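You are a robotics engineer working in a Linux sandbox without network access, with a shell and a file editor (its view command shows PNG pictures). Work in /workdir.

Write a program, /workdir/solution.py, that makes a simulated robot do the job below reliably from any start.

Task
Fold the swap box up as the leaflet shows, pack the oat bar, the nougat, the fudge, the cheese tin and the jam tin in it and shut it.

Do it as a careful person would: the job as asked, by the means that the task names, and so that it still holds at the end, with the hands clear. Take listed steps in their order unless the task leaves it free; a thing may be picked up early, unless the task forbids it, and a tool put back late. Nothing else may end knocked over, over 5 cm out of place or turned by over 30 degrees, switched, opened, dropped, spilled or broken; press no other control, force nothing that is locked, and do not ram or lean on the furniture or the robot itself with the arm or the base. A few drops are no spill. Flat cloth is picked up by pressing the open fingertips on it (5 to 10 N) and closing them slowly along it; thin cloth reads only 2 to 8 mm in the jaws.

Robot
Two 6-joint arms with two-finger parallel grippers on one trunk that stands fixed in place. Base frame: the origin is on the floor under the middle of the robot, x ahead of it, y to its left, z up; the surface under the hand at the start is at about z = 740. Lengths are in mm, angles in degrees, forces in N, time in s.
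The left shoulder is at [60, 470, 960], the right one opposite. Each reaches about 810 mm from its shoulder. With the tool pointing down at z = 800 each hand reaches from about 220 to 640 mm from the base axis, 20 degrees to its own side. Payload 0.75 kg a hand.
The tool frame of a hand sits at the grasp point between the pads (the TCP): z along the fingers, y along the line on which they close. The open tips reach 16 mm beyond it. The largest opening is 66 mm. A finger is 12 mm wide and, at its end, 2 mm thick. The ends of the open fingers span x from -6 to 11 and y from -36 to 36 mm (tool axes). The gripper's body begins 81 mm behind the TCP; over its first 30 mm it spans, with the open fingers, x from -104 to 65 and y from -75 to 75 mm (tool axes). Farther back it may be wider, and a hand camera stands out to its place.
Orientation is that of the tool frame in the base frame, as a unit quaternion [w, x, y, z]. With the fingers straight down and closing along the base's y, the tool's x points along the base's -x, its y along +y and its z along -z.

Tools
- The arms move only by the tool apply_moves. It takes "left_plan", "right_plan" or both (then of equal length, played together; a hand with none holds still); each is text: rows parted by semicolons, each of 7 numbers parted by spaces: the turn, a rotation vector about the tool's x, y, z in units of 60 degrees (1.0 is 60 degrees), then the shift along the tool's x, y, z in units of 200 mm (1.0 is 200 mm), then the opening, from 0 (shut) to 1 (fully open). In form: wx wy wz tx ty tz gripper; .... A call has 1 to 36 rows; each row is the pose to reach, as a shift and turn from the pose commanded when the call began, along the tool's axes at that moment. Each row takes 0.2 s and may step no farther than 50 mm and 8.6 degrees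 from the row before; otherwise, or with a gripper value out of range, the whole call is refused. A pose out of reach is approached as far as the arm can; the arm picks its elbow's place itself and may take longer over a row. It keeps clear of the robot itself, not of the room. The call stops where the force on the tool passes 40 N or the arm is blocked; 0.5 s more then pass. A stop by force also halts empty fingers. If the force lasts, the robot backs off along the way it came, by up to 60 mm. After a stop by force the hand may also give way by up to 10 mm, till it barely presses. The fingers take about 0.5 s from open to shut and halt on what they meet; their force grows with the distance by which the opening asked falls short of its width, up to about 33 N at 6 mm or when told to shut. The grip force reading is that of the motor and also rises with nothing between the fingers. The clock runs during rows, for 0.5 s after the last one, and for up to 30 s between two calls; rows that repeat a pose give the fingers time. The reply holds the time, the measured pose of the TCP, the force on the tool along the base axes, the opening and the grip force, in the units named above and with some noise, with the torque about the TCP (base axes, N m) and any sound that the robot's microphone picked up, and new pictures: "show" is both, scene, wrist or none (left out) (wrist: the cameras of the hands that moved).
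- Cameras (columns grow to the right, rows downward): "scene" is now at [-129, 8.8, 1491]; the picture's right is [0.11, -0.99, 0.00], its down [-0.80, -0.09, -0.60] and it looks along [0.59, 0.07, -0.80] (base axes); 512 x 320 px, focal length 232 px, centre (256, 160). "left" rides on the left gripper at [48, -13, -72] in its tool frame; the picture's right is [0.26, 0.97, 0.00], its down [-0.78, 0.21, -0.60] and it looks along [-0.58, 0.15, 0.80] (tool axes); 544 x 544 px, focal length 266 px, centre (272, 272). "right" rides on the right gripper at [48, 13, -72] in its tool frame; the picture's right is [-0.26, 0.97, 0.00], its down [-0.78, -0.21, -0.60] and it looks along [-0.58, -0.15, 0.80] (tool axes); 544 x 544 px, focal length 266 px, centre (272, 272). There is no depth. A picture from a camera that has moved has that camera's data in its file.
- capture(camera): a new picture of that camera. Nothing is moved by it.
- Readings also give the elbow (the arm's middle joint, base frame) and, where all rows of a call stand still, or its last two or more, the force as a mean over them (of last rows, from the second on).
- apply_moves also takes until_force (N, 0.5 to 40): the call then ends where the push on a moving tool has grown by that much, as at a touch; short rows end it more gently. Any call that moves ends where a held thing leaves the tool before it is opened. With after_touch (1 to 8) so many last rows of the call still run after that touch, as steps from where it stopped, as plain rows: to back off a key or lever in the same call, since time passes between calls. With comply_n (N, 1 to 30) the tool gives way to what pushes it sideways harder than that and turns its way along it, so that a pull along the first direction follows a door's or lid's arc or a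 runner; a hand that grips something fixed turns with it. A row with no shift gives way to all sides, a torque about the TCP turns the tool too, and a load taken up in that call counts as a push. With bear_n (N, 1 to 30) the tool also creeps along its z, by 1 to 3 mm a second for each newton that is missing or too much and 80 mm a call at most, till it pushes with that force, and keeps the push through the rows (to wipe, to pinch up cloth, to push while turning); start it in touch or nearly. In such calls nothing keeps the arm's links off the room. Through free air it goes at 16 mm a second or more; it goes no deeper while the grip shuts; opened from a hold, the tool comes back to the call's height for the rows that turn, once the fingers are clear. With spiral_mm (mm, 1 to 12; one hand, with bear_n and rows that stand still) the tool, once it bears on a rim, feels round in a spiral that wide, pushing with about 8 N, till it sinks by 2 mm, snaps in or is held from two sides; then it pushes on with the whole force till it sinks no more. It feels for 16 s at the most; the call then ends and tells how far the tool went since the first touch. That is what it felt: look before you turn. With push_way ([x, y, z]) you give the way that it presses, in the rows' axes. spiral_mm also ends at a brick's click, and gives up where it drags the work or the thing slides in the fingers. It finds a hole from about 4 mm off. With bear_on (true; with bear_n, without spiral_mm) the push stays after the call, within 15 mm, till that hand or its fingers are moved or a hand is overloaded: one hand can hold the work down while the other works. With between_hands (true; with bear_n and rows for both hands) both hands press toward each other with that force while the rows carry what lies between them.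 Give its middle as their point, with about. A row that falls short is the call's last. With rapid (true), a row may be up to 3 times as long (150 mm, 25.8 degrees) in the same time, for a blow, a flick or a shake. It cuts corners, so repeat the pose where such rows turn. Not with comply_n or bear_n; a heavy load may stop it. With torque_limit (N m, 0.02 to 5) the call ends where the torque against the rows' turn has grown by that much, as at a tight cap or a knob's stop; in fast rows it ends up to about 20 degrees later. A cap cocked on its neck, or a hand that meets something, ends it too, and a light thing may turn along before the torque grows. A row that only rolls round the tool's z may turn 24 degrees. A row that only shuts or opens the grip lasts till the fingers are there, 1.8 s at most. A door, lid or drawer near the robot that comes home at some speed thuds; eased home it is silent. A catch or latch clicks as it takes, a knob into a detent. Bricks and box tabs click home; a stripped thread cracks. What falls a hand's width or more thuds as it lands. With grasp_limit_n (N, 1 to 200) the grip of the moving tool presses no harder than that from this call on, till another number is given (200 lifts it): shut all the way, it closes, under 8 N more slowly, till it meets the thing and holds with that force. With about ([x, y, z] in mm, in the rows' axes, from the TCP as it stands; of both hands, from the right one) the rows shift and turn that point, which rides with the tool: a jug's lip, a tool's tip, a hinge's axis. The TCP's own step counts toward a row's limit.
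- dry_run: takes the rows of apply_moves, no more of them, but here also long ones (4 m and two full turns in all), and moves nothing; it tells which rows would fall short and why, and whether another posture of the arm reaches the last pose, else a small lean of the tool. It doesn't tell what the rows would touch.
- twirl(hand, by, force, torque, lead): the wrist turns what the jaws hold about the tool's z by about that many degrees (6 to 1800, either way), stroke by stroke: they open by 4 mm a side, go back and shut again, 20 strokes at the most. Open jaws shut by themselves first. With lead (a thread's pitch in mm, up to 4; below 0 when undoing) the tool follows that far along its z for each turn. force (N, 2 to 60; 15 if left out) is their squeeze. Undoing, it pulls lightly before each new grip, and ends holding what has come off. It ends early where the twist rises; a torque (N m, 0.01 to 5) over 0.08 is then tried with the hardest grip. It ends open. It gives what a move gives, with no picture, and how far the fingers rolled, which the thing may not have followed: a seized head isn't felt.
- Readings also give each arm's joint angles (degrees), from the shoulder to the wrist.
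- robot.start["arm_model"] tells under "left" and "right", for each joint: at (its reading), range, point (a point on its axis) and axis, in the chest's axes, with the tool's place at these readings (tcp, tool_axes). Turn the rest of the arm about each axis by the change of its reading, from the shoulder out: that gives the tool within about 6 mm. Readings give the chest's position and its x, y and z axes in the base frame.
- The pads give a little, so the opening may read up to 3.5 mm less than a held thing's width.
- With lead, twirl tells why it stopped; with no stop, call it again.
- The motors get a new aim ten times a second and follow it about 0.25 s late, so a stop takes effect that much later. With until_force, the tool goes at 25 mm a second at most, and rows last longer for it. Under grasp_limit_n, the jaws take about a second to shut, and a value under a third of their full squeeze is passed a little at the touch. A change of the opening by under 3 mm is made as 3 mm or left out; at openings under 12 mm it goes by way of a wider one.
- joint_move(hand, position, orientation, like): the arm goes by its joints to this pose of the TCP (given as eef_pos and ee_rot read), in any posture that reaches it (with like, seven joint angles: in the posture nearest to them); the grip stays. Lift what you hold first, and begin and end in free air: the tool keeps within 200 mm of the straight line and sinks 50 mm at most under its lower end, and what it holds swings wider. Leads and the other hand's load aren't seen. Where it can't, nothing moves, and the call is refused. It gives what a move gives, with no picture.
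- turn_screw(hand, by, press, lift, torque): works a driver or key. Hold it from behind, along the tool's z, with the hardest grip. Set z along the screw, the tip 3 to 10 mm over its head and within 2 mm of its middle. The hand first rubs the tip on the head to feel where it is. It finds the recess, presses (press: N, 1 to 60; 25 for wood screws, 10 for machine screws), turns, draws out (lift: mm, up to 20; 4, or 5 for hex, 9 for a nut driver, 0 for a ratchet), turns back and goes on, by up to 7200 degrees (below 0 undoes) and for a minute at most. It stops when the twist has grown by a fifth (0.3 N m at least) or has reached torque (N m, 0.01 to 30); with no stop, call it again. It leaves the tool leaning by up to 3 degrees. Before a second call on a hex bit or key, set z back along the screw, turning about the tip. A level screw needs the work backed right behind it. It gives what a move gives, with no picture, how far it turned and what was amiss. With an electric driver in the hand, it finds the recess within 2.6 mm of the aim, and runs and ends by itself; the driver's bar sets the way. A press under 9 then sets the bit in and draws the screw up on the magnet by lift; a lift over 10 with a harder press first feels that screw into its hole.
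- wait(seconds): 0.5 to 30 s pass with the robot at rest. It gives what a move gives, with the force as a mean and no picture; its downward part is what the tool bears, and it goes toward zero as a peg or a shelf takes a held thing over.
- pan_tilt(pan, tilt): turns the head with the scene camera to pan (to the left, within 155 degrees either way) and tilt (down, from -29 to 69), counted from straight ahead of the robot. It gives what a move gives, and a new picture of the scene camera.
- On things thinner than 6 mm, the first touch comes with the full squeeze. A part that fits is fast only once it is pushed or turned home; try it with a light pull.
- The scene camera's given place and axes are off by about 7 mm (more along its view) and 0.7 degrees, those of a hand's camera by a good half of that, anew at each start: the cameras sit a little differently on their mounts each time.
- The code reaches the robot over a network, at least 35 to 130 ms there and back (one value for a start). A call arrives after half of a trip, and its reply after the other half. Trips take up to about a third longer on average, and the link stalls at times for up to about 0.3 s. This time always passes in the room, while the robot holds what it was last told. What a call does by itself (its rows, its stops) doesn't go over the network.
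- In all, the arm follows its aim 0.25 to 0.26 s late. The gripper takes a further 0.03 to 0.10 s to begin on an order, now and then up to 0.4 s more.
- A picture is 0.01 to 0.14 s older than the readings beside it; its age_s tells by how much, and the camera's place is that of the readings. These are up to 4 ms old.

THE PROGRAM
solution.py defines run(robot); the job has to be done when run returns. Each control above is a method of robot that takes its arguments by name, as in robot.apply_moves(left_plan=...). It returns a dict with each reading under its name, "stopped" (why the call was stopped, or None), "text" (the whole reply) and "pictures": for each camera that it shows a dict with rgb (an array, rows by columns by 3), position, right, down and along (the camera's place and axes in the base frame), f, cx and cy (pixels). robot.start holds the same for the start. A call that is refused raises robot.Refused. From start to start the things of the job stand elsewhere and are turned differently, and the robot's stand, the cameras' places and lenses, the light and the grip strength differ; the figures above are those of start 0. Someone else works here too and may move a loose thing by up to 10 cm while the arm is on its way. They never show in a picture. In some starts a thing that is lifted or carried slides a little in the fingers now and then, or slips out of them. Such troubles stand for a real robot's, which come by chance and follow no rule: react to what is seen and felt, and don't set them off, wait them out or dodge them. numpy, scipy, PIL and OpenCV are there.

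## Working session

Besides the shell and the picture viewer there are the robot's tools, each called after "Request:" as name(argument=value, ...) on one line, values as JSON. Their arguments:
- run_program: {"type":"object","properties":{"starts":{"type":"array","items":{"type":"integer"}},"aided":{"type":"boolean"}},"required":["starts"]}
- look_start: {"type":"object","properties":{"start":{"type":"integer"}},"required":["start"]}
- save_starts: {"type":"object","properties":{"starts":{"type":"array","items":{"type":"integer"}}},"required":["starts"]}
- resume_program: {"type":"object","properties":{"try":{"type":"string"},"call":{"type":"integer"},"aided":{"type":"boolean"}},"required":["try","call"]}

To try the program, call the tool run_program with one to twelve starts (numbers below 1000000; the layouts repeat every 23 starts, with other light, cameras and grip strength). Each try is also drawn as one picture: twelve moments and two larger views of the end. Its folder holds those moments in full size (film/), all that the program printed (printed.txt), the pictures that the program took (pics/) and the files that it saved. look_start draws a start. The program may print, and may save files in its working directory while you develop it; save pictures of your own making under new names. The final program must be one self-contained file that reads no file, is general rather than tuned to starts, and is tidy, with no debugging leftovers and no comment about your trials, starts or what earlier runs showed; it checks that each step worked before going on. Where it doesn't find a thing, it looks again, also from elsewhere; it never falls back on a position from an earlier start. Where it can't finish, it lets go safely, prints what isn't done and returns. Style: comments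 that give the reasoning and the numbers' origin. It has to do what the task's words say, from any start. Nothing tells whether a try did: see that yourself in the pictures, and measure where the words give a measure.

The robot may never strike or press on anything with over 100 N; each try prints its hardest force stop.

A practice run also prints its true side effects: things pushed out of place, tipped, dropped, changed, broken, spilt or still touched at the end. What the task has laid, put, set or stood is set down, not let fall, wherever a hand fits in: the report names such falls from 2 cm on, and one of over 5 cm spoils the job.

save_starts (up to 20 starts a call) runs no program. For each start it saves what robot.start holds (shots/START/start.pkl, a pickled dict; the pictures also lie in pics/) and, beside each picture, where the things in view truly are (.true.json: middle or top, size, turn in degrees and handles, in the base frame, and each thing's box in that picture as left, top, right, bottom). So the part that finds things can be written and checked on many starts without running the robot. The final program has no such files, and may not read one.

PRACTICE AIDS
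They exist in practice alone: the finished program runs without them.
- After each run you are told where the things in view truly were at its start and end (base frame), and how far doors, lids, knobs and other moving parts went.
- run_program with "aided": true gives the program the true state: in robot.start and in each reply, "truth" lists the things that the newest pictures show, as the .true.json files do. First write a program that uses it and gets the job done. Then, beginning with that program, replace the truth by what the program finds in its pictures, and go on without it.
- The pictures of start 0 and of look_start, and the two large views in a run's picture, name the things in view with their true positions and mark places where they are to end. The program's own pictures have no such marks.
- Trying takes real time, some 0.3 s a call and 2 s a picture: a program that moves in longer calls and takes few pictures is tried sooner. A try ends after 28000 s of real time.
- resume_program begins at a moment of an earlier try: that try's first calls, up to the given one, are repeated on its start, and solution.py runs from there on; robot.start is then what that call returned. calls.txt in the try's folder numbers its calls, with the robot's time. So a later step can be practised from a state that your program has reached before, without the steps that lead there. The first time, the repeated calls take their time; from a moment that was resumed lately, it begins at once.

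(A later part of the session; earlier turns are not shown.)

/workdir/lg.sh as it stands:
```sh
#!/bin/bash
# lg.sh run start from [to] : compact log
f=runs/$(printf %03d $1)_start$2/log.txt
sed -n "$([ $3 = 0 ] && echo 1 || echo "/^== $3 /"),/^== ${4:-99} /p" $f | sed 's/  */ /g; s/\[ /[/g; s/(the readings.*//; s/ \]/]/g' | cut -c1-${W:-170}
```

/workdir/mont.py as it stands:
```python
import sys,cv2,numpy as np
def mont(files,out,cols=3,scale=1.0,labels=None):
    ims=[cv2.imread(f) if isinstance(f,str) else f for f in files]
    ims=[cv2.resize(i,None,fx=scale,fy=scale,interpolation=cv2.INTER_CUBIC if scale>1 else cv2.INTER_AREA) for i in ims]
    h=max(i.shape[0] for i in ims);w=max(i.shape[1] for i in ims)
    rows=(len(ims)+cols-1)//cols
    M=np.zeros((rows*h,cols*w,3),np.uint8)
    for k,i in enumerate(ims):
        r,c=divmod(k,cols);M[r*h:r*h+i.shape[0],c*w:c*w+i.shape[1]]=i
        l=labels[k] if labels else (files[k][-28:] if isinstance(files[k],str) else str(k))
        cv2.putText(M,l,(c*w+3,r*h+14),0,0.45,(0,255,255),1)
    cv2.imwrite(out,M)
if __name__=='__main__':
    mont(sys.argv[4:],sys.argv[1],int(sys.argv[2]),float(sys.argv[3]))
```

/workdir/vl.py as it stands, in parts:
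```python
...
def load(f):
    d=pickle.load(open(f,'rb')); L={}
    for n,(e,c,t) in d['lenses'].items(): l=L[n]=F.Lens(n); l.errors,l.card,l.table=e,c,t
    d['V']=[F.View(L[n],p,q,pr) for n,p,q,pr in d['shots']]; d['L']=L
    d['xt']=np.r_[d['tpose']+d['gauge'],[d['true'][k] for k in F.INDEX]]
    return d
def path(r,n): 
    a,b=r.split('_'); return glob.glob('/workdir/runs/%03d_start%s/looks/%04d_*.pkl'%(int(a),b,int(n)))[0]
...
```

```bash
cd /workdir && cat src/p2.py
```

```text
# ---------------------------------------------------------------- the box model

# The blank, in its own coordinates: u runs from the left side to the right side, v
# from the front wall to the lid. The figures are measured in pictures of it. A panel
# has its parent, a point on its hinge, the way it leads off that, and its outline.
Panel = namedtuple("Panel", "parent hinge outward outline")
CARD = 3.0
HALF_U, HALF_V = 101.5, 91.5    # from the base's middle to its hinges
WALL = 49.0
WALL_TOP = 7.0
EAR_V = 88.0                    # where the ears are hinged
LID = 172.3
WING_U = 96.0
LEFT, RIGHT, FRONT, BACK = -1, 1, -1, 1
NAME_U = {LEFT: "left", RIGHT: "right"}
NAME_V = {FRONT: "front", BACK: "back"}


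def blank():
    def across(parent, *corners):
        v = corners[0][1]
        outline = list(corners) + [(-u, v) for u, v in corners[::-1]]
        return Panel(parent, (0, v), (0, np.sign(v)), outline)

    def beside(su, parent, hinge, outward, outline):
        return Panel(parent, (su * hinge[0], hinge[1]), (su * outward[0], outward[1]),
                     [(su * u, v) for u, v in outline])

    panels = {"base": across(None, (101.5, -91.5), (101.5, 91.5))}
    for su, name in NAME_U.items():
        side = f"{name}_side"
        panels[side] = beside(su, "base", (101.5, 0), (1, 0), [
            (101.5, -88.5), (150.5, -88.5), (150.5, 88.5), (101.5, 88.5)])
        for sv, end in ((FRONT, -147), (BACK, 143.5)):
            panels[f"{name}_{NAME_V[sv]}_ear"] = beside(su, side, (125, sv * 88.5), (0, sv), [
                (104.5, sv * 88.5), (104.5, end), (138.5, end), (148.5, sv * 125),
                (148.5, sv * 88.5)])
    panels["front_wall"] = across("base", (103, -91.5), (103, -140.5))
    panels["wall_top"] = across("front_wall", (99, -140.5), (99, -147.4))
    panels["inner_wall"] = across("wall_top", (98, -147.4), (96, -193))
    panels["back_wall"] = across("base", (101.5, 91.5), (101.5, 140.7))
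    panels["lid"] = across("back_wall", (97, 140.7), (97, 313))
    panels["flap"] = across("lid", (92, 313), (80, 355))
    for su, name in NAME_U.items():
        panels[f"{name}_wing"] = beside(su, "lid", (97, 230), (1, 0), [
            (97, 147), (107, 149.5), (117, 157), (126, 168), (133, 182), (137, 195),
            (137, 292), (97, 307)])
    return panels


def outline_points(pitch=7):
    """Points round the panels: panel number, place, outward normal, and if on its hinge."""
    def along_hinge(panel, *ends):
        return panel.parent and norm((ends - np.array(panel.hinge)) @ panel.outward) < 0.1

    rows = []
    for number, (name, panel) in enumerate(PANELS.items()):
        corners = np.array(panel.outline, float)
        for a, b in zip(corners, np.roll(corners, -1, 0)):
            if any(child.parent == name and along_hinge(child, a, b) for child in PANELS.values()):
                continue
            out = unit((b - a)[::-1] * [1, -1])
            out *= np.sign(out @ (a - corners.mean(0)))
            count = max(1, int(norm(b - a) / pitch))
            rows += [(number, *(a + (b - a) * (k + 0.5) / count), *out, along_hinge(panel, a, b))
                     for k in range(count)]
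    rows = np.array(rows)
    # The inner wall's two tabs stand out by the card's thickness.
    rows[(rows[:, 2] == -193) & (np.abs(np.abs(rows[:, 1]) - 55.5) < 17.5), 2] -= CARD
    return rows[:, 0].astype(int), rows[:, 1:3], rows[:, 3:5], rows[:, 5] > 0


def half_planes(outline):
    corners = np.array(outline, float)
    normals = (np.roll(corners, -1, 0) - corners)[:, ::-1] * [1, -1]
    normals /= norm(normals)[:, None]
    normals *= np.sign(((corners - corners.mean(0)) * normals).sum(1))[:, None]
    return normals, (normals * corners).sum(1)


PANELS = blank()
NAMES = list(PANELS)
OWNER, RIM, RIM_OUT, CREASE = outline_points()
BOUNDS = [half_planes(panel.outline) for panel in PANELS.values()]
SLABS = [np.array([(u, v, z) for u, v in panel.outline for z in (-CARD / 2, CARD / 2)])
         for panel in PANELS.values()]
# A state of the box is its x, y and yaw, then the hinge angles (0 flat, 90 shut).
INDEX = {name: 3 + k for k, name in enumerate(NAMES[1:])}
STATE = 3 + len(INDEX)


class Box:
    """What is known of the box."""

    def __init__(self, state):
        self.state = np.array(state, float)
        self.origin = np.r_[state[:2], TABLE]
        self.yaw = state[2]
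        self.axes = turned(Z * self.yaw)

    def __getitem__(self, hinge):
        return self.state[INDEX[hinge]]

    def bent(self, **angles):
        state = self.state.copy()
        state[[INDEX[hinge] for hinge in angles]] = list(angles.values())
        return Box(state)

    def placed(self, origin, yaw):
        return Box(np.r_[origin[:2], yaw, self.state[3:]])

    def way(self, u, v, z=0):
        return self.axes @ [u, v, z]

    def point(self, u, v, z=0):
        return self.origin + self.way(u, v, z)

    def local(self, point):
        return (point - self.origin) @ self.axes

    def lid_frame(self, back_wall, lid):
        """The lid's hinge, the way along the lid and the normal of its inner face."""
        slope = back_wall + lid
        hinge = self.point(0, HALF_V + WALL * cos(back_wall), CARD / 2 + WALL * sin(back_wall))
        return hinge, self.way(0, cos(slope), sin(slope)), self.way(0, -sin(slope), cos(slope))


def panel_frames(state):
    """The axes and origin of each panel's middle plane."""
    axes, origins = [turned(Z * state[2])], [np.r_[state[:2], TABLE + CARD / 2]]
    for name, k in INDEX.items():
        parent, (u, v), (out_u, out_v), _ = PANELS[name]
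        parent, hinge = NAMES.index(parent), np.array([u, v, 0])
        fold = turned([out_v * state[k], -out_u * state[k], 0])
        axes.append(axes[parent] @ fold)
        origins.append(axes[parent] @ (hinge - fold @ hinge) + origins[parent])
    return np.array(axes), np.array(origins)


def in_room(frames, index, local):
    """Where outline points are, given their places in their own panels."""
    axes, origins = frames
    return np.einsum("nij,nj->ni", axes[OWNER[index]], local) + origins[OWNER[index]]


def hits(frames, eye, points, grow=0):
    """Where rays from eye meet each panel: 1 at their point, inf if they miss it."""
    found = []
    for axes, origin, (normals, limits) in zip(*frames, BOUNDS):
        start, ray = (eye - origin) @ axes, (points - eye) @ axes
        far = -start[2] / (ray[:, 2] + 1e-9)
        outside = ((start[:2] + ray[:, :2] * far[:, None]) @ normals.T - limits).max(1)
        found.append(np.where((far > 0) & (outside < grow), far, np.inf))
    return np.array(found)


def hanging_on(hinges):
    """Which outline points move with these hinges."""
    moving = set()
    for name, panel in PANELS.items():
        if name in hinges or panel.parent in moving:
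            moving.add(name)
    return np.isin(OWNER, [NAMES.index(name) for name in moving])


# ------------------------------------------------------------------ the cameras

# Hue is (ln red/green, ln green/blue): shade doesn't change it, and a colour cast
# only shifts it. Card differs from the table along TAN.
TAN = np.array([0.6, 0.8], np.float32)
NOT_TAN = np.array([0.8, -0.6], np.float32)
Edges = namedtuple("Edges", "index local pixel normal backed scale")


class Lens:
    """What is learnt about one camera.

    The scene camera's errors are a shift and a turn. A hand camera's are its arm's
    six joint offsets, the shift of the arm's foot, and the shift and turn of its
    mount. spread is their likely size, from the robot's description.
    """

    def __init__(self, name):
        self.name = name
        self.spread = np.array([6, 6, 6, 0.8, 0.8, 0.8] if name == "scene" else
                               [1, 0.5, 0.7, 2.5, 2.5, 2.5, 6, 6, 2, 3, 3, 4, 0.4, 0.4, 0.4])
        self.forget()

    def forget(self):
        self.errors = np.zeros(len(self.spread))
        self.card = self.table = None       # their hues in this camera


class View:
    """A picture, where it was taken from, and which of its pixels show card.

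    slack is the small shift and turn by which this one picture may be off its
    camera's calibration. It is widest for a hand that is bent by pressing.
    """

    def __init__(self, lens, picture, q=None, pressing=False):
        self.lens, self.q = lens, q
        self.focus = picture["f"]
        self.centre = np.array([picture["cx"], picture["cy"]]) - 0.5
        self.given = (np.array(picture["position"], float),
                      np.c_[picture["right"], picture["down"], picture["along"]])
        self.slack = np.zeros(6)
        self.spread = np.repeat((0.7, 0.05) if q is None else
                                (2.5, 1) if pressing else (1, 0.25), 3)
        self.seen = self.met = 0
        self.apply_errors()
        image = np.log(cv2.GaussianBlur(picture["rgb"].astype(np.float32), (0, 0), 0.7) + 4)
        self.light, self.hue = image.mean(2), image[..., :2] - image[..., 1:]
        if lens.card is None:
            self.learn_hues()
        self.sort_pixels()

    def apply_errors(self):
        """Place the camera, and note how its place follows from each of the errors."""
        errors, (p, R) = self.lens.errors, self.given
        if self.q is None:
            self.eye = self.pivot = p + errors[:3]
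            self.axes, self.effect = turned(errors[3:]) @ R, np.eye(6)
            return
        hand, degree = self.lens.name, np.pi / 180
        read_p, read_R = forward(hand, self.q)
        true_p, true_R = forward(hand, self.q + errors[:6])
        self.pivot = true_p + errors[6:9]
        self.eye = self.pivot + true_R @ (read_R.T @ (p - read_p) + errors[9:12])
        self.axes = true_R @ turned(errors[12:]) @ read_R.T @ R
        joints = jacobian(hand, self.q + errors[:6])
        joints[:3] *= 1000 * degree
        lever = np.cross(np.eye(3), self.eye - self.pivot) @ true_R * degree
        mount = np.block([[true_R, lever], [np.zeros((3, 3)), true_R]])
        self.effect = np.c_[joints, np.eye(6)[:, :3], mount]

    def camera(self, nudge=0):
        slack = self.slack + nudge
        turn = turned(slack[3:])
        return self.pivot + turn @ (self.eye - self.pivot) + slack[:3], turn @ self.axes

    def project(self, points, nudge=0):
        eye, axes = self.camera(nudge)
        ray = (points - eye) @ axes
        return self.centre + self.focus * ray[..., :2] / np.maximum(ray[..., 2:], 1)

    @staticmethod
    def sample(image, pixels):
        """The image's values at an array of pixels, 0 outside it."""
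        pixels = pixels.astype(np.float32)
        return cv2.remap(image, pixels[..., 0], pixels[..., 1], cv2.INTER_LINEAR)

    def learn_hues(self):
        """In front of the robot, all that isn't dark is either card or table."""
        pixels = self.project(grid((410, 125, TABLE), (160, 275), 5))[None]
        hue, light = self.sample(self.hue, pixels)[0], self.sample(self.light, pixels)[0]
        hue = hue[light > np.percentile(light, 90) - 0.9]
        tan = hue @ TAN > np.percentile(hue @ TAN, (8, 92)).mean()
        if tan.all() or not tan.any():
            raise Trouble("the blank isn't in view")
        self.lens.card, self.lens.table = np.median(hue[tan], 0), np.median(hue[~tan], 0)

    def sort_pixels(self):
        """card is 1 on card. free is 0 on the dark arms, which may hide anything."""
        off = self.hue - self.lens.card
        tan = off @ TAN / ((self.lens.card - self.lens.table) @ TAN)    # -1 on the table
        card = (np.clip(1 + tan, 0, 1) * np.clip(3 - 2.5 * tan, 0, 1)
                * np.clip(2 - np.abs(off @ NOT_TAN) / 0.1, 0, 1))
        sure = card > 0.85
        usual = np.percentile(self.light[sure], 60) if sure.any() else self.light.mean()
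        self.card = (card * np.clip((self.light - usual + 1.3) / 0.3, 0, 1)).astype(np.float32)
        dark = ((self.card < 0.6) & (self.light < usual - 0.2)).astype(np.uint8)
        dark = cv2.morphologyEx(dark, cv2.MORPH_OPEN, np.ones((4, 4)))
        self.free = 1 - cv2.dilate(dark, np.ones((5, 5))).astype(np.float32)
        self.vote = (2 * self.card - 1) * self.free

    def cover(self, frames):
        """The pixels of card less those of table that the model covers."""
        mask = np.zeros(self.vote[::2, ::2].shape, np.uint8)
        eye, axes = self.camera()
        for panel_axes, origin, slab in zip(*frames, SLABS):
            corners = slab @ panel_axes.T + origin
            if ((corners - eye) @ axes[:, 2]).min() > 15:
                pixels = np.round(self.project(corners) * 8).astype(np.int32)
                cv2.fillConvexPoly(mask, cv2.convexHull(pixels), 1, shift=4)
        return 4 * (mask * self.vote[::2, ::2]).sum()

    def edges(self, frames, pick=True, cropped=True):
        """The outline points that the box doesn't hide from this camera.

        backed are those with more of the box behind them; scale is in mm a pixel.
        """
        index = np.flatnonzero(pick & (OWNER >= 0))
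        eye, camera_axes = self.camera()
        axes = frames[0][OWNER[index]]
        out, up = np.einsum("nij,nj->ni", axes[:, :, :2], RIM_OUT[index]), axes[:, :, 2]
        # Of the card's two faces, take the one whose edge makes the outline.
        local = np.c_[RIM[index], np.zeros(len(index))]
        sight = in_room(frames, index, local) - eye
        far_edge = np.where(CREASE[index], 1, np.sign((sight * out).sum(1)))
        local[:, 2] = -CARD / 2 * np.sign((sight * up).sum(1)) * far_edge
        points = in_room(frames, index, local)
        pixel, depth = self.project(points), (points - eye) @ camera_axes[:, 2]
        along = self.project(points + np.cross(up, out)) - pixel
        normal = along[:, ::-1] * [1, -1] / (norm(along)[:, None] + 1e-9)
        normal *= np.sign((normal * (self.project(points + out) - pixel)).sum(1))[:, None]

        nearest = hits(frames, eye, points, grow=1)
        nearest[OWNER[index], np.arange(len(index))] = np.inf
        scale = depth / self.focus
        shown = (depth > 20) & (nearest.min(0) > 1 - 5 / norm(sight))
        shown &= norm(along) * scale > 0.25         # not seen end on
        if cropped:
            shown &= (np.abs(pixel - self.centre) < self.centre).all(1)
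        beyond = pixel + normal * np.minimum(3, 5 / scale)[:, None]     # 3 pixels or 5 mm
        beyond = np.c_[(beyond - self.centre) / self.focus, np.ones(len(index))]
        backed = np.isfinite(hits(frames, eye, eye + beyond @ camera_axes.T)).any(0)
        shown &= ~(backed & CREASE[index])          # a crease shows only against the table
        return Edges(*(a[shown] for a in (index, local, pixel, normal, backed, scale)))

    def response(self, edges, reach):
        """Edge strength (0 to 1) within reach pixels of each point, and where it counts.

        An edge against the table is a step in hue, one against card a step in light.
        """
        steps = np.arange(-reach - 2, reach + 3)[:, None]
        line = edges.pixel[:, None] + edges.normal[:, None] * steps
        aside = (edges.normal[:, ::-1] * [1.5, -1.5])[:, None]
        card, light, free = (np.mean([self.sample(image, line + k * aside) for k in (-1, 0, 1)], 0)
                             for image in (self.card, self.light, self.free))

        def fall(a):
            return (a[:, :-4] + a[:, 1:-3] - a[:, 3:-1] - a[:, 4:]) / 2

        outer = np.clip(fall(card) / 0.8, 0, 1)
        inner = np.tanh(np.abs(fall(light)) / 0.2) * np.minimum(card[:, :-4], card[:, 4:])
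        clear = np.minimum(free[:, :-4], free[:, 4:]) > 0.9
        return np.where(edges.backed[:, None], inner, outer) * clear, clear


def grid(middle, half, pitch):
    """Points on a level grid that reaches half to either side of middle."""
    x, y = (np.arange(-h, h + 0.1, pitch) for h in half)
    return np.stack(np.meshgrid(x, y, 0), -1).reshape(-1, 3) + middle


# ------------------------------------------------------------- finding the box

def find(view, state, span=140, swing=45):
    """Search widely for the place with card inside the outline and table outside."""
    frames = panel_frames(state)
    edges = view.edges(frames, cropped=False)
    outer = np.flatnonzero(~edges.backed)[::2]
    if len(outer) == 0:
        return state
    middle = np.r_[state[:2], 0]
    points = in_room(frames, edges.index[outer], edges.local[outer]) - middle
    places = grid(middle, (span, span), 8)
    reach = 12 / np.median(edges.scale)
    vote = cv2.GaussianBlur(view.vote, (0, 0), reach / 2)
    out = edges.normal[outer] * reach
    turns, marks = np.arange(-swing, swing + 1, 3.0), []
    for turn in turns:
        pixels = view.project(points @ turned(Z * turn).T + places[:, None])
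        marks.append((view.sample(vote, pixels - out) - view.sample(vote, pixels + out)).mean(1))
    turn, place = np.unravel_index(np.argmax(marks), (len(turns), len(places)))
    return np.r_[places[place, :2], state[2] + turns[turn], state[3:]]


def match_edges(view, edges, reach):
    """For each point: the way (mm) to the best edge near it, its weight and its noise.

    The view also notes how much of the outer outline is seen, and how much is met.
    """
    wide = int(np.clip(round(reach / np.median(edges.scale)), 2, 40))
    strength, clear = view.response(edges, wide)
    # Card against card is faint, and trusted only once the fit is close.
    strength[edges.backed] *= 0.6 if reach <= 8 else 0
    steps = np.arange(-wide, wide + 1)
    best = (strength * np.exp(-0.5 * (steps / wide) ** 2))[:, 1:-1].argmax(1) + 1
    before, peak, after = (strength[np.arange(len(best)), best + k] for k in (-1, 0, 1))
    fine = np.clip((after - before) / (2 * np.maximum(2 * peak - before - after, 1e-3)), -1, 1)
    miss = (steps[best] + fine) * edges.scale
    noise = np.hypot(0.6 * edges.scale, np.where(edges.backed, 1.5, 0.6))
    seen = ~edges.backed & clear[:, wide]
    view.seen = seen.sum()
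    view.met = (seen & (peak > 0.2) & (np.abs(miss) < 2 + noise)).sum()
    return miss, (peak > 0.2) * peak / (2 * noise) ** 2, noise


def fit(views, start, spread, reaches=(16, 12, 8, 5, 3, 3), pick=True, lenses=()):
    """Pull the model's edges onto the pictures' by robust least squares.

    The unknowns are the parts of the state that have a spread, each view's slack and
    the errors of the given lenses. Each round looks for edges within its reach (mm).
    """
    state, free = np.array(start, float), np.flatnonzero(spread)
    spreads = [spread[free]] + [v.spread for v in views] + [lens.spread for lens in lenses]
    ends = np.cumsum([len(part) for part in spreads])
    column = dict(zip([*views, *lenses], map(slice, ends, ends[1:])))
    prior, nudge = 1 / np.concatenate(spreads) ** 2, 0.01

    for reach in reaches:
        frames = panel_frames(state)
        nudged = [panel_frames(state + nudge * np.eye(STATE)[k]) for k in free]
        rows = [np.zeros((0, len(prior) + 3))]
        for view in views:
            edges = view.edges(frames, pick)
            view.seen = view.met = 0
            if len(edges.index) < 3:
                continue
            points = in_room(frames, *edges[:2])
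            pixels = [view.project(in_room(other, *edges[:2])) for other in nudged]
            pixels += [view.project(points, nudge * way) for way in np.eye(6)]
            rates = (((pixels - edges.pixel) * edges.normal).sum(2) * edges.scale / nudge).T
            J = np.zeros((len(points), len(prior)))
            J[:, :len(free)], J[:, column[view]] = rates[:, :-6], rates[:, -6:]
            if view.lens in column:
                J[:, column[view.lens]] = rates[:, -6:] @ view.effect
            rows.append(np.c_[(J, *match_edges(view, edges, reach))])
        rows = np.concatenate(rows)
        J, (miss, weight, noise) = rows[:, :-3], rows[:, -3:].T
        so_far = np.concatenate([(state - start)[free]] + [v.slack for v in views]
                                + [lens.errors for lens in lenses])
        step = np.zeros(len(prior))
        for allowed in reach / np.arange(1, 5):
            misfit = (miss - J @ step) / np.maximum(allowed, 1.5 * noise)
            weighted = J.T * weight / (1 + misfit ** 2) ** 2
            step = np.linalg.solve(weighted @ J + np.diag(prior), weighted @ miss - prior * so_far)
        state[free] += step[:len(free)]
        for lens in lenses:
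            lens.errors = lens.errors + step[column[lens]]
        for view in views:
            view.slack = view.slack + step[column[view]]
            view.apply_errors()
    return state


def agreement(views):
    """The share of the outline that the last fit has met; little seen counts as poor."""
    return sum(view.met for view in views) / max(60, sum(view.seen for view in views))


def likeness(views, state, pick):
    """How well a state explains the pictures, in units of about one edge point."""
    frames, mark = panel_frames(state), 0
    # Over the box, the lid's edges line up with the walls' and prove nothing.
    pick = pick & (state[INDEX["back_wall"]] < 75)
    for view in views:
        scale = norm(view.eye - frames[1][0]) / view.focus
        trust = min(1, 1.5 / scale)         # a far camera blurs what it sees
        mark += trust * view.cover(frames) * scale ** 2 / 150
        edges = view.edges(frames, pick)
        if len(edges.index):
            strength, clear = view.response(edges, 2)
            strength = (strength * [0.6, 0.9, 1, 0.9, 0.6]).max(1)
            mark += trust * ((strength - np.where(edges.backed, 0.25, 0.3)) * clear[:, 2]).sum()
    return mark


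def sweep(views, state, hinge):
    """Try a hinge through its whole range. It takes clear evidence to leave the start."""
    low = -60 if hinge.endswith("ear") else -10 if hinge in ("wall_top", "lid") else 0
    angles = np.arange(low, 111, 2.5)
    states = np.tile(state, (len(angles), 1))
    states[:, INDEX[hinge]] = angles
    pick = hanging_on([hinge])
    marks = [likeness(views, other, pick) for other in states]
    return states[np.argmax(marks + 4 * np.exp(-0.5 * ((angles - state[INDEX[hinge]]) / 8) ** 2))]


def measure(views, box, expected):
    """The box as the pictures show it, after work on the expected hinges.

    Hinges in a row hide each other's errors, so they are searched twice: from where
    the work should have left them, and from where they were before it.
    """
    for view in views:
        view.slack = np.zeros(6)
    spread = np.r_[10, 10, 3, np.zeros(len(INDEX))]
    box = Box(fit(views, box.state, spread, pick=~hanging_on(expected)))
    hoped = box.bent(**expected).state
    starts = [hoped]
    if len(expected) > 1 and np.abs(hoped - box.state).max() > 15:
        starts.append(box.state)
    for hinge in expected:
        starts = [sweep(views, state, hinge) for state in starts]
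        spread[INDEX[hinge]] = 3
    marks = [likeness(views, state, hanging_on(expected)) for state in starts]
    best = starts[-1] if marks[-1] > marks[0] + 4 else starts[0]
    return Box(fit(views, best, spread, (4, 3, 3)))


# ----------------------------------------------------------- finding the things

# size: the top's length and width. hue: relative to the table's. ink: how the print in
# the top's middle changes light and hue. grip: a force that doesn't dent it (food
# dents from 7 N on). slot: its place (u, v) in the box. The bars go side by side at
# the back and the tins in front of them, which leaves 15 mm along the sides for the
# wings and 10 mm along the front for the flap.
Thing = namedtuple("Thing", "name size hue ink grip slot")
Sighting = namedtuple("Sighting", "top heading mark")
THINGS = [Thing("oat bar", (92, 34), (-0.08, 0.30), (0.5, 0, 0), 5, (-57, 35)),
          Thing("nougat", (80, 32), (0.70, 0.13), (0.1, -0.5, 0), 5, (57, 36)),
          Thing("fudge", (70, 40), (0.02, 0.06), (-0.35, 0, 0), 5, (0, 42)),
          Thing("cheese tin", (52, 52), (0.16, 0.70), (-0.1, 0, 0), 10, (-45, -44)),
          Thing("jam tin", (52, 52), (-0.02, -0.06), (-0.22, 0, 0), 10, (45, -44))]
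THING_HEIGHT = 18.0     # all five, to within a millimetre


def is_tin(thing):
    return thing.size[0] == thing.size[1]


def top_outline(thing, heading):
    """Points round a thing's top, from its middle, and their outward normals."""
    length, width = np.array(thing.size) / 2
    if is_tin(thing):
        # What stands out is the label, inside a rim 2 mm wide.
        normals = np.array([(cos(a), sin(a), 0) for a in range(0, 360, 18)])
        return normals * (width - 2), normals
    rows = [(k * length, t * width, 0, k, 0, 0) for k in (-1, 1) for t in np.linspace(-.75, .75, 4)]
    rows += [(t * length, k * width, 0, 0, k, 0) for k in (-1, 1) for t in np.linspace(-.9, .9, 6)]
    return [part @ turned(Z * heading).T for part in np.hsplit(np.array(rows), 2)]


def sight(view, thing, middle, half):
    """The best place for a thing's top within half of middle, with a mark up to 1.

    Just inside its outline a top has the thing's hue. Across the outline that hue
    ends, or the light falls: side faces and the shade round them are darker. The
    mark is the share of the outline at which this holds, provided that there is
    print in the middle.
    """
    hue, ink = np.array(thing.hue), np.array(thing.ink)
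    tone = np.dstack([view.light, view.hue - view.lens.table]).astype(np.float32)
    # Sheen and shade make a hue paler or deeper, but hardly change it otherwise.
    off = (tone[..., 1:] - hue) @ np.c_[unit(hue), unit(hue)[::-1] * [1, -1]]
    like = np.exp(-0.5 * norm(off / (0.05 + np.array([0.45, 0.12]) * norm(hue))) ** 2)
    if ink[0] < 0:      # dark print is on a light label, and the fingers are grey too
        like *= view.light > np.percentile(view.light, 90) - 1.3
    like = like.astype(np.float32)

    def marks(places, heading, gap):
        points, normals = top_outline(thing, heading)
        inside, outside = (view.project(places[:, None] + points + normals * k * gap)
                           for k in (-1, 1))
        rim, beyond = view.sample(tone, inside), view.sample(tone, outside)
        fall = rim - beyond
        step = np.maximum(fall[..., 0] / 0.12, fall[..., 1:] @ hue / (hue @ hue / 4 + 0.01))
        outline = view.sample(like, inside) * np.tanh(step) * (beyond[..., 0] > 0)
        core = view.project(places[:, None] + np.r_[points[::2] * 0.2, points[1::2] * 0.4])
        printed = (view.sample(tone, core) - np.median(rim, 1)[:, None]) @ ink / (ink @ ink)
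        return outline.mean(1) * np.clip(2.5 * np.clip(printed, 0, 1.5).mean(1), 0, 1)

    heading = 90
    for pitch, swing, turn, gap in ((4, 90, 7.5, 3.5), (1, 6, 1.5, 2)):
        places = grid(middle, half, pitch)
        if pitch > 1:       # leave out the places that have nothing of that hue
            near = view.sample(cv2.blur(like, (15, 15)), view.project(places)[:, None])[:, 0]
            places = places[near >= min(0.1, near.max())]
        headings = heading + (np.zeros(1) if is_tin(thing) else np.arange(-swing, swing + 1, turn))
        table = np.array([marks(places, candidate, gap) for candidate in headings])
        turn, place = np.unravel_index(table.argmax(), table.shape)
        middle, heading, half = places[place], headings[turn], (5, 5)
    return Sighting(middle, heading, table.max())
```

```bash
cd /workdir && cat vl.py; ls runs/084_start12/looks | tail -20; python3 - <<'E'
import pickle,glob
f=sorted(glob.glob('runs/084_start12/looks/*thing*'))[-1]
import sys; sys.path.insert(0,'.')
d=pickle.load(open(f,'rb'))
for k,v in d['things'].items(): print(k,v)
E
```

```text
"""vl.py cols scale run_start:call:view[:t|g]  -> /tmp/m.png ; load(f) for offline tests"""
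import pickle,glob,sys,numpy as np,cv2,importlib
import final as F
from mont import mont
np.set_printoptions(precision=1,suppress=True,linewidth=200)
def load(f):
    d=pickle.load(open(f,'rb')); L={}
    for n,(e,c,t) in d['lenses'].items(): l=L[n]=F.Lens(n); l.errors,l.card,l.table=e,c,t
    d['V']=[F.View(L[n],p,q,pr) for n,p,q,pr in d['shots']]; d['L']=L
    d['xt']=np.r_[d['tpose']+d['gauge'],[d['true'][k] for k in F.INDEX]]
    return d
def path(r,n): 
    a,b=r.split('_'); return glob.glob('/workdir/runs/%03d_start%s/looks/%04d_*.pkl'%(int(a),b,int(n)))[0]
def draw(d,k,x=None,z=2):
    im=cv2.resize(d['shots'][k][1]['rgb'][:,:,::-1].copy(),None,fx=z,fy=z,interpolation=cv2.INTER_CUBIC); v=d['V'][k]
    if x is not None:
        e=v.edges(F.panel_frames(x))
        for p,b in zip(e.pixel,e.backed): cv2.circle(im,tuple(np.round((p+.5)*z-.5).astype(int).tolist()),2,(255,0,0) if b else (0,0,255),-1)
    return im
if __name__=='__main__':
    ims=[];lab=[]
    for a in sys.argv[3:]:
        r,n,k,*m=a.split(':'); d=load(path(r,n)); im=draw(d,int(k),{'t':d['xt'],'g':d.get('got')}[m[0]] if m else None)
        if d['shots'][int(k)][0]=='scene':
            c=d['V'][int(k)].project(np.r_[d['xt'][:2],770])*2; x0,y0=int(np.clip(c[0]-200,0,624)),int(np.clip(c[1]-160,0,240)); im=cv2.resize(im[y0:y0+400,x0:x0+400],(1088,1088),interpolation=cv2.INTER_CUBIC)
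        ims.append(im); lab.append(a)
    mont(ims,'/tmp/m.png',int(sys.argv[1]),float(sys.argv[2]),lab)
0631_thing.pkl
0639_look.pkl
0642_thing.pkl
0645_thing.pkl
0653_look.pkl
0656_thing.pkl
0659_thing.pkl
0667_look.pkl
0670_thing.pkl
0673_thing.pkl
0681_look.pkl
0684_thing.pkl
0687_thing.pkl
0695_look.pkl
0698_thing.pkl
0701_thing.pkl
0709_look.pkl
0712_thing.pkl
0715_thing.pkl
0723_look.pkl
oat bar {'name': 'oat bar', 'centre': [275.0, 78.0, 752.0], 'size': [92.0, 34.0, 18.0], 'yaw': -87.0, 'tilt': 0, 'foot_top_z': [743.0, 761.0]}
nougat {'name': 'nougat', 'centre': [401.0, -229.0, 749.0], 'size': [80.0, 32.0, 18.0], 'yaw': -69.0, 'tilt': 0, 'foot_top_z': [740.0, 758.0]}
fudge {'name': 'fudge', 'centre': [490.0, -221.0, 748.0], 'size': [70.0, 40.0, 17.0], 'yaw': -107.0, 'tilt': 0, 'foot_top_z': [740.0, 757.0]}
cheese tin {'name': 'cheese tin', 'centre': [315.0, -351.0, 749.0], 'size': [52.0, 52.0, 19.0], 'yaw': -80.0, 'tilt': 0, 'foot_top_z': [740.0, 759.0]}
jam tin {'name': 'jam tin', 'centre': [459.0, -330.0, 749.0], 'size': [52.0, 52.0, 19.0], 'yaw': -60.0, 'tilt': 0, 'foot_top_z': [740.0, 759.0]}
```

```bash
cd /workdir && for s in 7 15 17 19; do echo "--- $s"; grep -B4 "isn't in the jaws" runs/084_start$s/log.txt | cut -c1-150; done; echo; for s in 1 6 10 13 14 16 18; do echo "--- $s"; grep -A1 "pack:1882" runs/084_start$s/log.txt | grep -v '^--' | awk '{printf "%s ", $0; if (NR%2==0) print ""}' | sed 's/pack:188.//g' | cut -c1-150; done
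```

```text
--- 7
#523 sight nougat [ 472. -304.] 92 mark 0.93 uv[ 127. -361.] d[ 0.5 -1.1] z749.0 yaw-89.0 tilt0
#524 pack:1882 R e[ 1 -1  1] F[-10  -3  10] w59.2 
#525 pack:1883 R e[ 0 -1  1] F[-9 -4 12] w55.3 
#526 pack:1883 R e[ 1 -1  1] F[-9 -4 12] w55.4 
#526 TROUBLE the nougat isn't in the jaws ['pack:1886']
--
#537 sight nougat [ 471. -303.] 92 mark 0.92 uv[ 126. -359.] d[-0.5 -0.1] z749.0 yaw-89.0 tilt0
#538 pack:1882 R e[ 2 -1  1] F[-9 -3  9] w57.5 
#539 pack:1883 R e[ 2 -1  0] F[-7 -4 12] w55.7 
#540 pack:1883 R e[ 2 -1  0] F[-7 -4 12] w55.9 
#540 TROUBLE the nougat isn't in the jaws ['pack:1886']
--- 15
#602 sight nougat [ 396. -237.] 112 mark 0.86 uv[  51. -288.] d[ 2.3 -1.4] z749.0 yaw-67.0 tilt0
#603 pack:1882 R e[-1  0  1] F[-2 -4 13] w58.5 
#604 pack:1883 R e[-1 -1  0] F[-7 -6 13] w55.4 
#605 pack:1883 R e[-1 -1  0] F[-7 -5 13] w55.4 
#605 TROUBLE the nougat isn't in the jaws ['pack:1886']
--
#616 sight nougat [ 396. -237.] 114 mark 0.90 uv[  56. -286.] d[ 2.3 -1.4] z749.0 yaw-67.0 tilt0
#617 pack:1882 R e[0 1 0] F[-2 -2  7] w59.6 
#618 pack:1883 R e[-2  0  0] F[-3 -5 13] w43.6 
#619 pack:1883 R e[-2  0  0] F[-4 -4 12] w43.3 
#619 TROUBLE the nougat isn't in the jaws ['pack:1886']
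--- 17
#604 inspect:1802<pack R e[-2 -1 -2] F[1 1 3] w65.6 
#604 sight fudge [ 498. -220.] 122 mark 0.78 uv[ 147. -272.] d[-0.4 -3.2] z748.0 yaw-59.0 tilt0
#605 pack:1882 R e[ 2 -3 12] F[ 0 -2 16] w64.8 
#606 pack:1883 R e[ 4  2 12] F[ 4  0 15] w0.3 
#606 TROUBLE the fudge isn't in the jaws ['pack:1886']
--- 19
#614 sight fudge [ 449. -275.] 112 mark 0.78 uv[ 106. -328.] d[-0.4 -3.1] z748.0 yaw-67.0 tilt0
#615 pack:1882 R e[-3  3 -1] F[-3 -1  8] w65.8 
#616 pack:1883 R e[-5  2 -1] F[-2 -3 13] w58.8 
#617 pack:1883 R e[-5  2 -1] F[-2 -3 12] w58.8 
#617 TROUBLE the fudge isn't in the jaws ['pack:1886']
--
#628 sight fudge [ 449. -275.] 112 mark 0.79 uv[  98. -327.] d[-0.4 -3.1] z748.0 yaw-67.0 tilt0
#629 pack:1882 R e[-2  1 -1] F[-4 -2  8] w66.0 
#630 pack:1883 R e[-4  0 -1] F[-2 -3 12] w56.6 
#631 pack:1883 R e[-4  0 -1] F[-5 -3 11] w56.6 
#631 TROUBLE the fudge isn't in the jaws ['pack:1886']

--- 1
#578  R e[-1  0  0] F[-1 -1  3] w59.8  #579  R e[ 0  1 -1] F[3 2 6] w33.6  
#591  R e[-2 -2  0] F[-6 -3  3] w58.8  #592  R e[-1 -1  0] F[-3  0  3] w31.7  
#604  R e[-1 -1 -2] F[-6 -3  5] w65.5  #605  R e[ 1  1 -2] F[-2 -1  3] w39.8  
#617  R e[ 0 -1 -1] F[2 2 3] w65.8  #618  R e[-1  0 -2] F[1 0 2] w50.4  
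#634  R e[0 1 2] F[2 1 4] w65.5  #635  R e[0 0 0] F[-4 -1  5] w51.1  
--- 6
#540  R e[ 1  0 -1] F[-3 -3  4] w60.1  #541  R e[ 2  2 -1] F[-4 -5  1] w33.8  
#557  R e[2 1 1] F[-8 -3  4] w58.8  #558  R e[3 2 1] F[-4 -2  4] w32.0  
#570  R e[-1  3  0] F[-5 -2  3] w65.8  #571  R e[-1  3  0] F[-8 -2  4] w39.8  
#583  R e[1 1 0] F[2 1 3] w65.8  #584  R e[ 0  0 -1] F[1 2 6] w51.2  
#596  R e[0 4 0] F[1 1 4] w66.0  #597  R e[ 0  2 -1] F[1 0 5] w50.7  
--- 10
#508  R e[3 0 0] F[-1 -1  8] w59.7  #509  R e[ 1  1 -1] F[0 0 3] w36.0  
#521  R e[-4 -2  0] F[-3 -3  3] w57.1  #522  R e[-1 -1  0] F[0 0 1] w31.6  
#538  R e[ 0 -2 -1] F[-1 -1  3] w65.8  #539  R e[-1 -2 -3] F[4 0 8] w39.7  
#552  R e[ 3 -1  0] F[2 2 4] w65.8  #553  R e[ 3 -1  0] F[2 1 5] w50.5  
#565  R e[0 2 0] F[3 0 4] w65.5  #566  R e[-1  1 -1] F[1 0 4] w50.5  
--- 13
#546  R e[-1 -1 -1] F[-3 -5  3] w60.1  #547  R e[ 1  1 -1] F[-3 -3  3] w33.7  
#559  R e[2 2 3] F[-7 -3  6] w58.8  #560  R e[4 4 3] F[-2 -2  3] w31.9  
#576  R e[1 2 2] F[-6 -3  3] w65.8  #577  R e[1 2 1] F[-4 -2  3] w39.6  
#589  R e[1 1 0] F[2 1 3] w65.7  #590  R e[-1  1 -2] F[0 0 4] w50.4  
#603  R e[1 0 1] F[3 1 3] w65.5  #604  R e[0 1 0] F[0 0 6] w51.1  
--- 14
#551  R e[0 0 0] F[-4 -4  3] w60.2  #552  R e[ 2  2 -1] F[-5 -5  2] w33.7  
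#568  R e[1 1 1] F[-7 -4  6] w58.8  #569  R e[2 3 2] F[-3 -3  4] w31.6  
#581  R e[-2  5  0] F[-11  -7   4] w65.6  #582  R e[-1  8  0] F[-3 -1  3] w39.4  
#594  R e[-1  0  0] F[2 0 3] w65.6  #595  R e[-1 -1 -1] F[2 1 5] w51.0  
#608  R e[-1  3 -1] F[-2 -1  3] w66.0  #609  R e[-1  3 -2] F[2 0 7] w50.7  
--- 16
#569  R e[ 3  0 -1] F[-1 -1  4] w60.1  #570  R e[ 2  0 -2] F[-1 -1  3] w33.7  
#586  R e[ 2  1 -1] F[-4 -2  3] w58.7  #587  R e[ 4  3 -1] F[-5 -1  3] w31.7  
#599  R e[1 4 3] F[-9 -5  3] w65.7  #600  R e[2 6 2] F[-3 -4  2] w39.9  
#612  R e[3 1 3] F[2 2 4] w65.7  #613  R e[ 3 -1  3] F[-1 -1  3] w51.2  
#625  R e[ 3 -3  0] F[1 1 4] w66.0  #626  R e[ 2 -3 -1] F[0 1 5] w50.5  
--- 18
#575  R e[ 0 -1 -2] F[-4 -6  4] w59.5  #576  R e[ 1  2 -2] F[-2 -4  3] w33.6  
#588  R e[-2  1  0] F[-4 -3  4] w58.4  #589  R e[-1  2  1] F[-4 -3  3] w31.8  
#601  R e[ 0  4 -2] F[-7 -4  3] w65.8  #602  R e[ 0  7 -2] F[-7 -4  5] w39.5  
#614  R e[1 1 2] F[1 0 4] w65.5  #615  R e[0 2 0] F[2 2 5] w50.4  
#632  R e[ 1  2 -2] F[2 1 3] w65.5  #633  R e[ 0  2 -3] F[2 0 5] w50.4  
```

```bash
cd /workdir && W=150 ./lg.sh 84 12 6 6 | head -90
```

```text
== 6 right_front_ear @288 t578
-- try @288
#289 rise:1168<reach R e[2 4 0] F[-4 -7 10] w0.0 box[325 121 0]
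#299 look [329 121 0] d[-1.1 -0.6 -0.5] 112/115 100/100 7/7 
#302 twist_ear:1519<ear L e[1 0 -1] F[0 1 2] w35.6 
#303 twist_ear:1520<ear L e[-10 -8 -2] F[-7 4 4] w1.9 Rs=88 Rfe=-21 fw=3 bw=-3 TILT3
#304 twist_ear:1523<ear L e[16 4 7] F[20 -22 -6] w9.6 Rfe=2 wt=5 box[319 127 2] TILT4
#305 twist_ear:1524<ear L e[-5 -54 14] F[-10 11 1] w11.2 Rs=84 bw=-1 box[318 128 -4] TILT5 !!stopped in row 4 (left hand): the arm was blocked; the co
#305 TROUBLE stopped in row 4 (left hand): the arm was blocked; the commanded pose is now the measured one ['twist_ear:1524', 'ear']
#306 withdraw:1205<back_off L e[4 1 3] F[-8 10 0] w31.0 Rfe=-12 fw=1 wt=1
#307 withdraw:1206<back_off L e[5 0 10] F[0 0 -5] w31.0 
#312 look [322 127 -4] d[-0.9 -0.9 -0.7] 99/103 115/115 Rs:86/84? Rfe:-15/-13 
-- try @312
#318 swing:1253<bring R e[0 -1 0] F[-4 -7 8] w0.0 
#323 swing:1262<bring L e[4 3 0] F[11 -2 8] w0.0 box[310 132 0]
#323 look [314 131 0] d[-1.2 -0.3 -0.5] 70/70 2/2 11/11 
#335 drag:1278<bring L e[-1 2 0] F[-4 8 14] w0.0 box[325 113 1]
#336 drag:1279<bring L e[-1 1 0] F[-7 8 14] w0.0 
#336 look [329 112 1] d[-1.4 -0.6 -0.3] 90/94 10/14 
#346 look [331 115 1] d[-0.8 -0.3 -0.6] 109/113 105/105 12/12 
#349 twist_ear:1519<ear L e[1 0 0] F[2 -4 4] w36.3 box[326 116 1]
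#350 twist_ear:1520<ear L e[-2 -1 -2] F[1 -2 6] w1.9 Rs=90 Rfe=-16 fw=2
#351 twist_ear:1523<ear L e[13 3 4] F[16 -21 -8] w9.9 Rs=87 Rfe=2 wt=4 box[317 121 3] TILT3
#352 twist_ear:1524<ear L e[-12 -53 7] F[-12 16 0] w2.2 Rfe=36 fw=-3 wt=2 box[327 118 -3] !!stopped in row 4 (left hand): the arm was blocked; the com
#352 TROUBLE stopped in row 4 (left hand): the arm was blocked; the commanded pose is now the measured one ['twist_ear:1524', 'ear']
#353 withdraw:1205<back_off L e[8 -1 7] F[-8 12 1] w22.0 Rfe=8 fw=-1
#354 withdraw:1206<back_off L e[9 -2 14] F[0 -1 -5] w22.0 
#359 look [330 118 -3] d[-0.8 -0.3 -0.5] 101/101 110/110 Rs:87/86? Rfe:8/8 
-- try @359
#363 touch:1220<brace R e[-1 1 -10] F[-1 -2 10] w0.0 box[326 120 -3]
#367 look [330 120 -3] d[-1.2 -0.3 -0.5] 103/103 92/92 7/7 
#370 twist_ear:1519<ear L e[-1 2 -2] F[-4 5 2] w36.3 
#371 twist_ear:1520<ear L e[-1 2 -4] F[3 -4 4] w1.9 Rs=92
#372 twist_ear:1523<ear L e[1 1 -1] F[15 -17 -7] w1.9 Rs=89 Rfe=42 fw=1
#373 twist_ear:1524<ear L e[-6 -7 0] F[-11 7 -2] w4.7 Rs=83 Rfe=144 fw=3 TILT4
#374 twist_ear:1525<ear L e[-1 -3 4] F[1 0 -5] w23.9 Rfe=75 fw=-0 box[323 123 -2]
#377 look [328 123 -2] d[-1.1 -0.3 -0.6] 105/106 93/93 5/6 Rs:85/84 Rfe:77/75 
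-- try @377
#380 squeeze:1568<ear L e[0 1 -1] F[1 -1 4] w66.0 
#381 squeeze:1570<ear L e[5 1 3] F[10 -10 -6] w57.0 Rs=92
#382 squeeze:1571<ear L e[1 -2 4] F[10 -12 -3] w36.3 Rfe=125 box[320 126 0]
#383 squeeze:1573<ear L e[1 -2 4] F[7 -9 1] w6.5 Rs=90 Rfe=172 box[317 127 1]
#384 squeeze:1578<ear L e[0 -2 3] F[1 -1 -5] w66.0 Rs=87 Rfe=94
#387 look [322 127 1] d[-0.9 -0.3 -0.7] 105/106 104/104 7/7 Rs:88/87 Rfe:97/94 
== 7 front wall @387 t763
-- try @387
#395 drag:1278<bring L e[0 6 0] F[-7 8 14] w0.0 box[329 113 1]
#396 drag:1279<bring L e[0 5 0] F[-6 8 14] w0.0 
#396 look [334 112 1] d[-0.5 -0.7 -0.5] 59/59 12/15 46/48 
#406 look [335 112 1] d[-0.3 0.8 -0.6] 99/99 12/12 107/108 
#409 prise:1430<front_wall R e[-1 2 -11] F[0 -2 8] w65.7 
#410 prise:1430<front_wall R e[-1 2 0] F[1 0 6] w65.7 
#411 prise:1431<front_wall L e[1 1 0] F[-1 5 20] w0.0 
#412 prise:1432<front_wall R e[-1 -2 0] F[-7 -20 6] w66.0 
#413 prise:1435<front_wall R e[0 0 0] F[6 -1 -7] w66.0 fw=2
#414 prise:1439<front_wall R e[0 0 0] F[5 -2 -6] w66.0 
#415 prise:1446<front_wall R e[-1 2 4] F[0 -8 -5] w66.0 fw=11 wt=10 iw=9
#416 prise:1446<front_wall R e[-1 4 6] F[0 -6 -4] w66.0 fw=19 wt=14 iw=12
#417 prise:1446<front_wall R e[-1 6 7] F[0 -6 -4] w66.0 fw=28
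#418 prise:1451<front_wall L e[1 1 0] F[-2 7 20] w0.0 
#419 prise:1452<front_wall R e[1 3 4] F[7 10 -2] w65.4 fw=7 wt=-0 iw=-0
#420 prise:1453<front_wall R e[1 2 4] F[0 0 2] w65.4 
#421 prise:1455<front_wall L e[0 0 0] F[-1 0 17] w0.0 
#424 look [335 112 1] d[-0.3 -0. -0.6] 104/104 8/8 74/75 fw:7/7 
-- try @424
#427 front_wall:1627 R e[-1 1 -11] F[-4 -6 12] w50.2 
#428 front_wall:1627 R e[-1 1 0] F[0 1 4] w49.6 
#429 front_wall:1629 R e[-3 2 1] F[0 -2 -7] w50.5 fw=11
#430 front_wall:1632 R e[1 -2 3] F[-6 -11 2] w50.8 fw=79 wt=1
#431 front_wall:1634 R e[-2 2 2] F[6 5 -6] w50.2 fw=37
#434 look [336 112 1] d[-0.7 0. -0.6] 110/110 6/6 69/69 fw:38/37 
== 8 inner wall @434 t856
-- try @434
#440 touch:1220<drag L e[-3 1 -8] F[-1 2 8] w0.0 box[332 112 1]
#442 drag:1278<bring L e[-1 3 0] F[-2 10 13] w0.0 fw=34 box[333 90 1]
#443 drag:1279<bring L e[-1 3 0] F[-5 9 14] w0.0 
#443 look [336 88 1] d[-2.2 -2.1 -0.8] 94/100 12/16 
#453 look [338 87 1] d[-0.9 -1.3 -0.7] 104/110 3/3 75/85 
#456 roll_inner_wall:1695<inner_wall R e[-3 0 1] F[-6 -11 3] w50.2 Rfe=97 fw=91 wt=11 iw=9
#457 roll_inner_wall:1706<inner_wall R e[-3 1 1] F[-4 -7 6] w53.6 Rfe=100 wt=40 iw=13
#458 roll_inner_wall:1706<inner_wall R e[-3 0 0] F[-6 -6 6] w50.8 Lfe=98 Rfe=98 wt=73
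#459 roll_inner_wall:1706<inner_wall R e[-2 1 3] F[-7 -8 8] w40.9 Lfe=93 Rs=91 Rfe=92 fw=89 wt=97 iw=24
#460 roll_inner_wall:1706<inner_wall R e[1 0 4] F[-7 -8 5] w29.4 Lfe=90 Rfe=90 iw=54
#461 inner_wall:1651 R e[3 3 8] F[1 1 1] w28.8 iw=57 !!stopped in row 4 (right hand): the held thing left the tool; the commanded pose is now the meas
#462 inner_wall:1651 L e[-1 1 0] F[5 -9 10] w0.0 
#463 inner_wall:1651 R e[2 6 9] F[-8 -12 1] w29.1 iw=55
#464 inner_wall:1652 R e[2 5 6] F[-5 -9 6] w29.1 
#465 inner_wall:1652 R e[2 5 0] F[-5 -8 7] w29.1 
#466 inner_wall:1653 R e[2 6 0] F[-5 -10 6] w29.1 
#467 inner_wall:1656 R e[3 4 0] F[-5 -8 6] w18.9 fw=90 wt=76 iw=90
```

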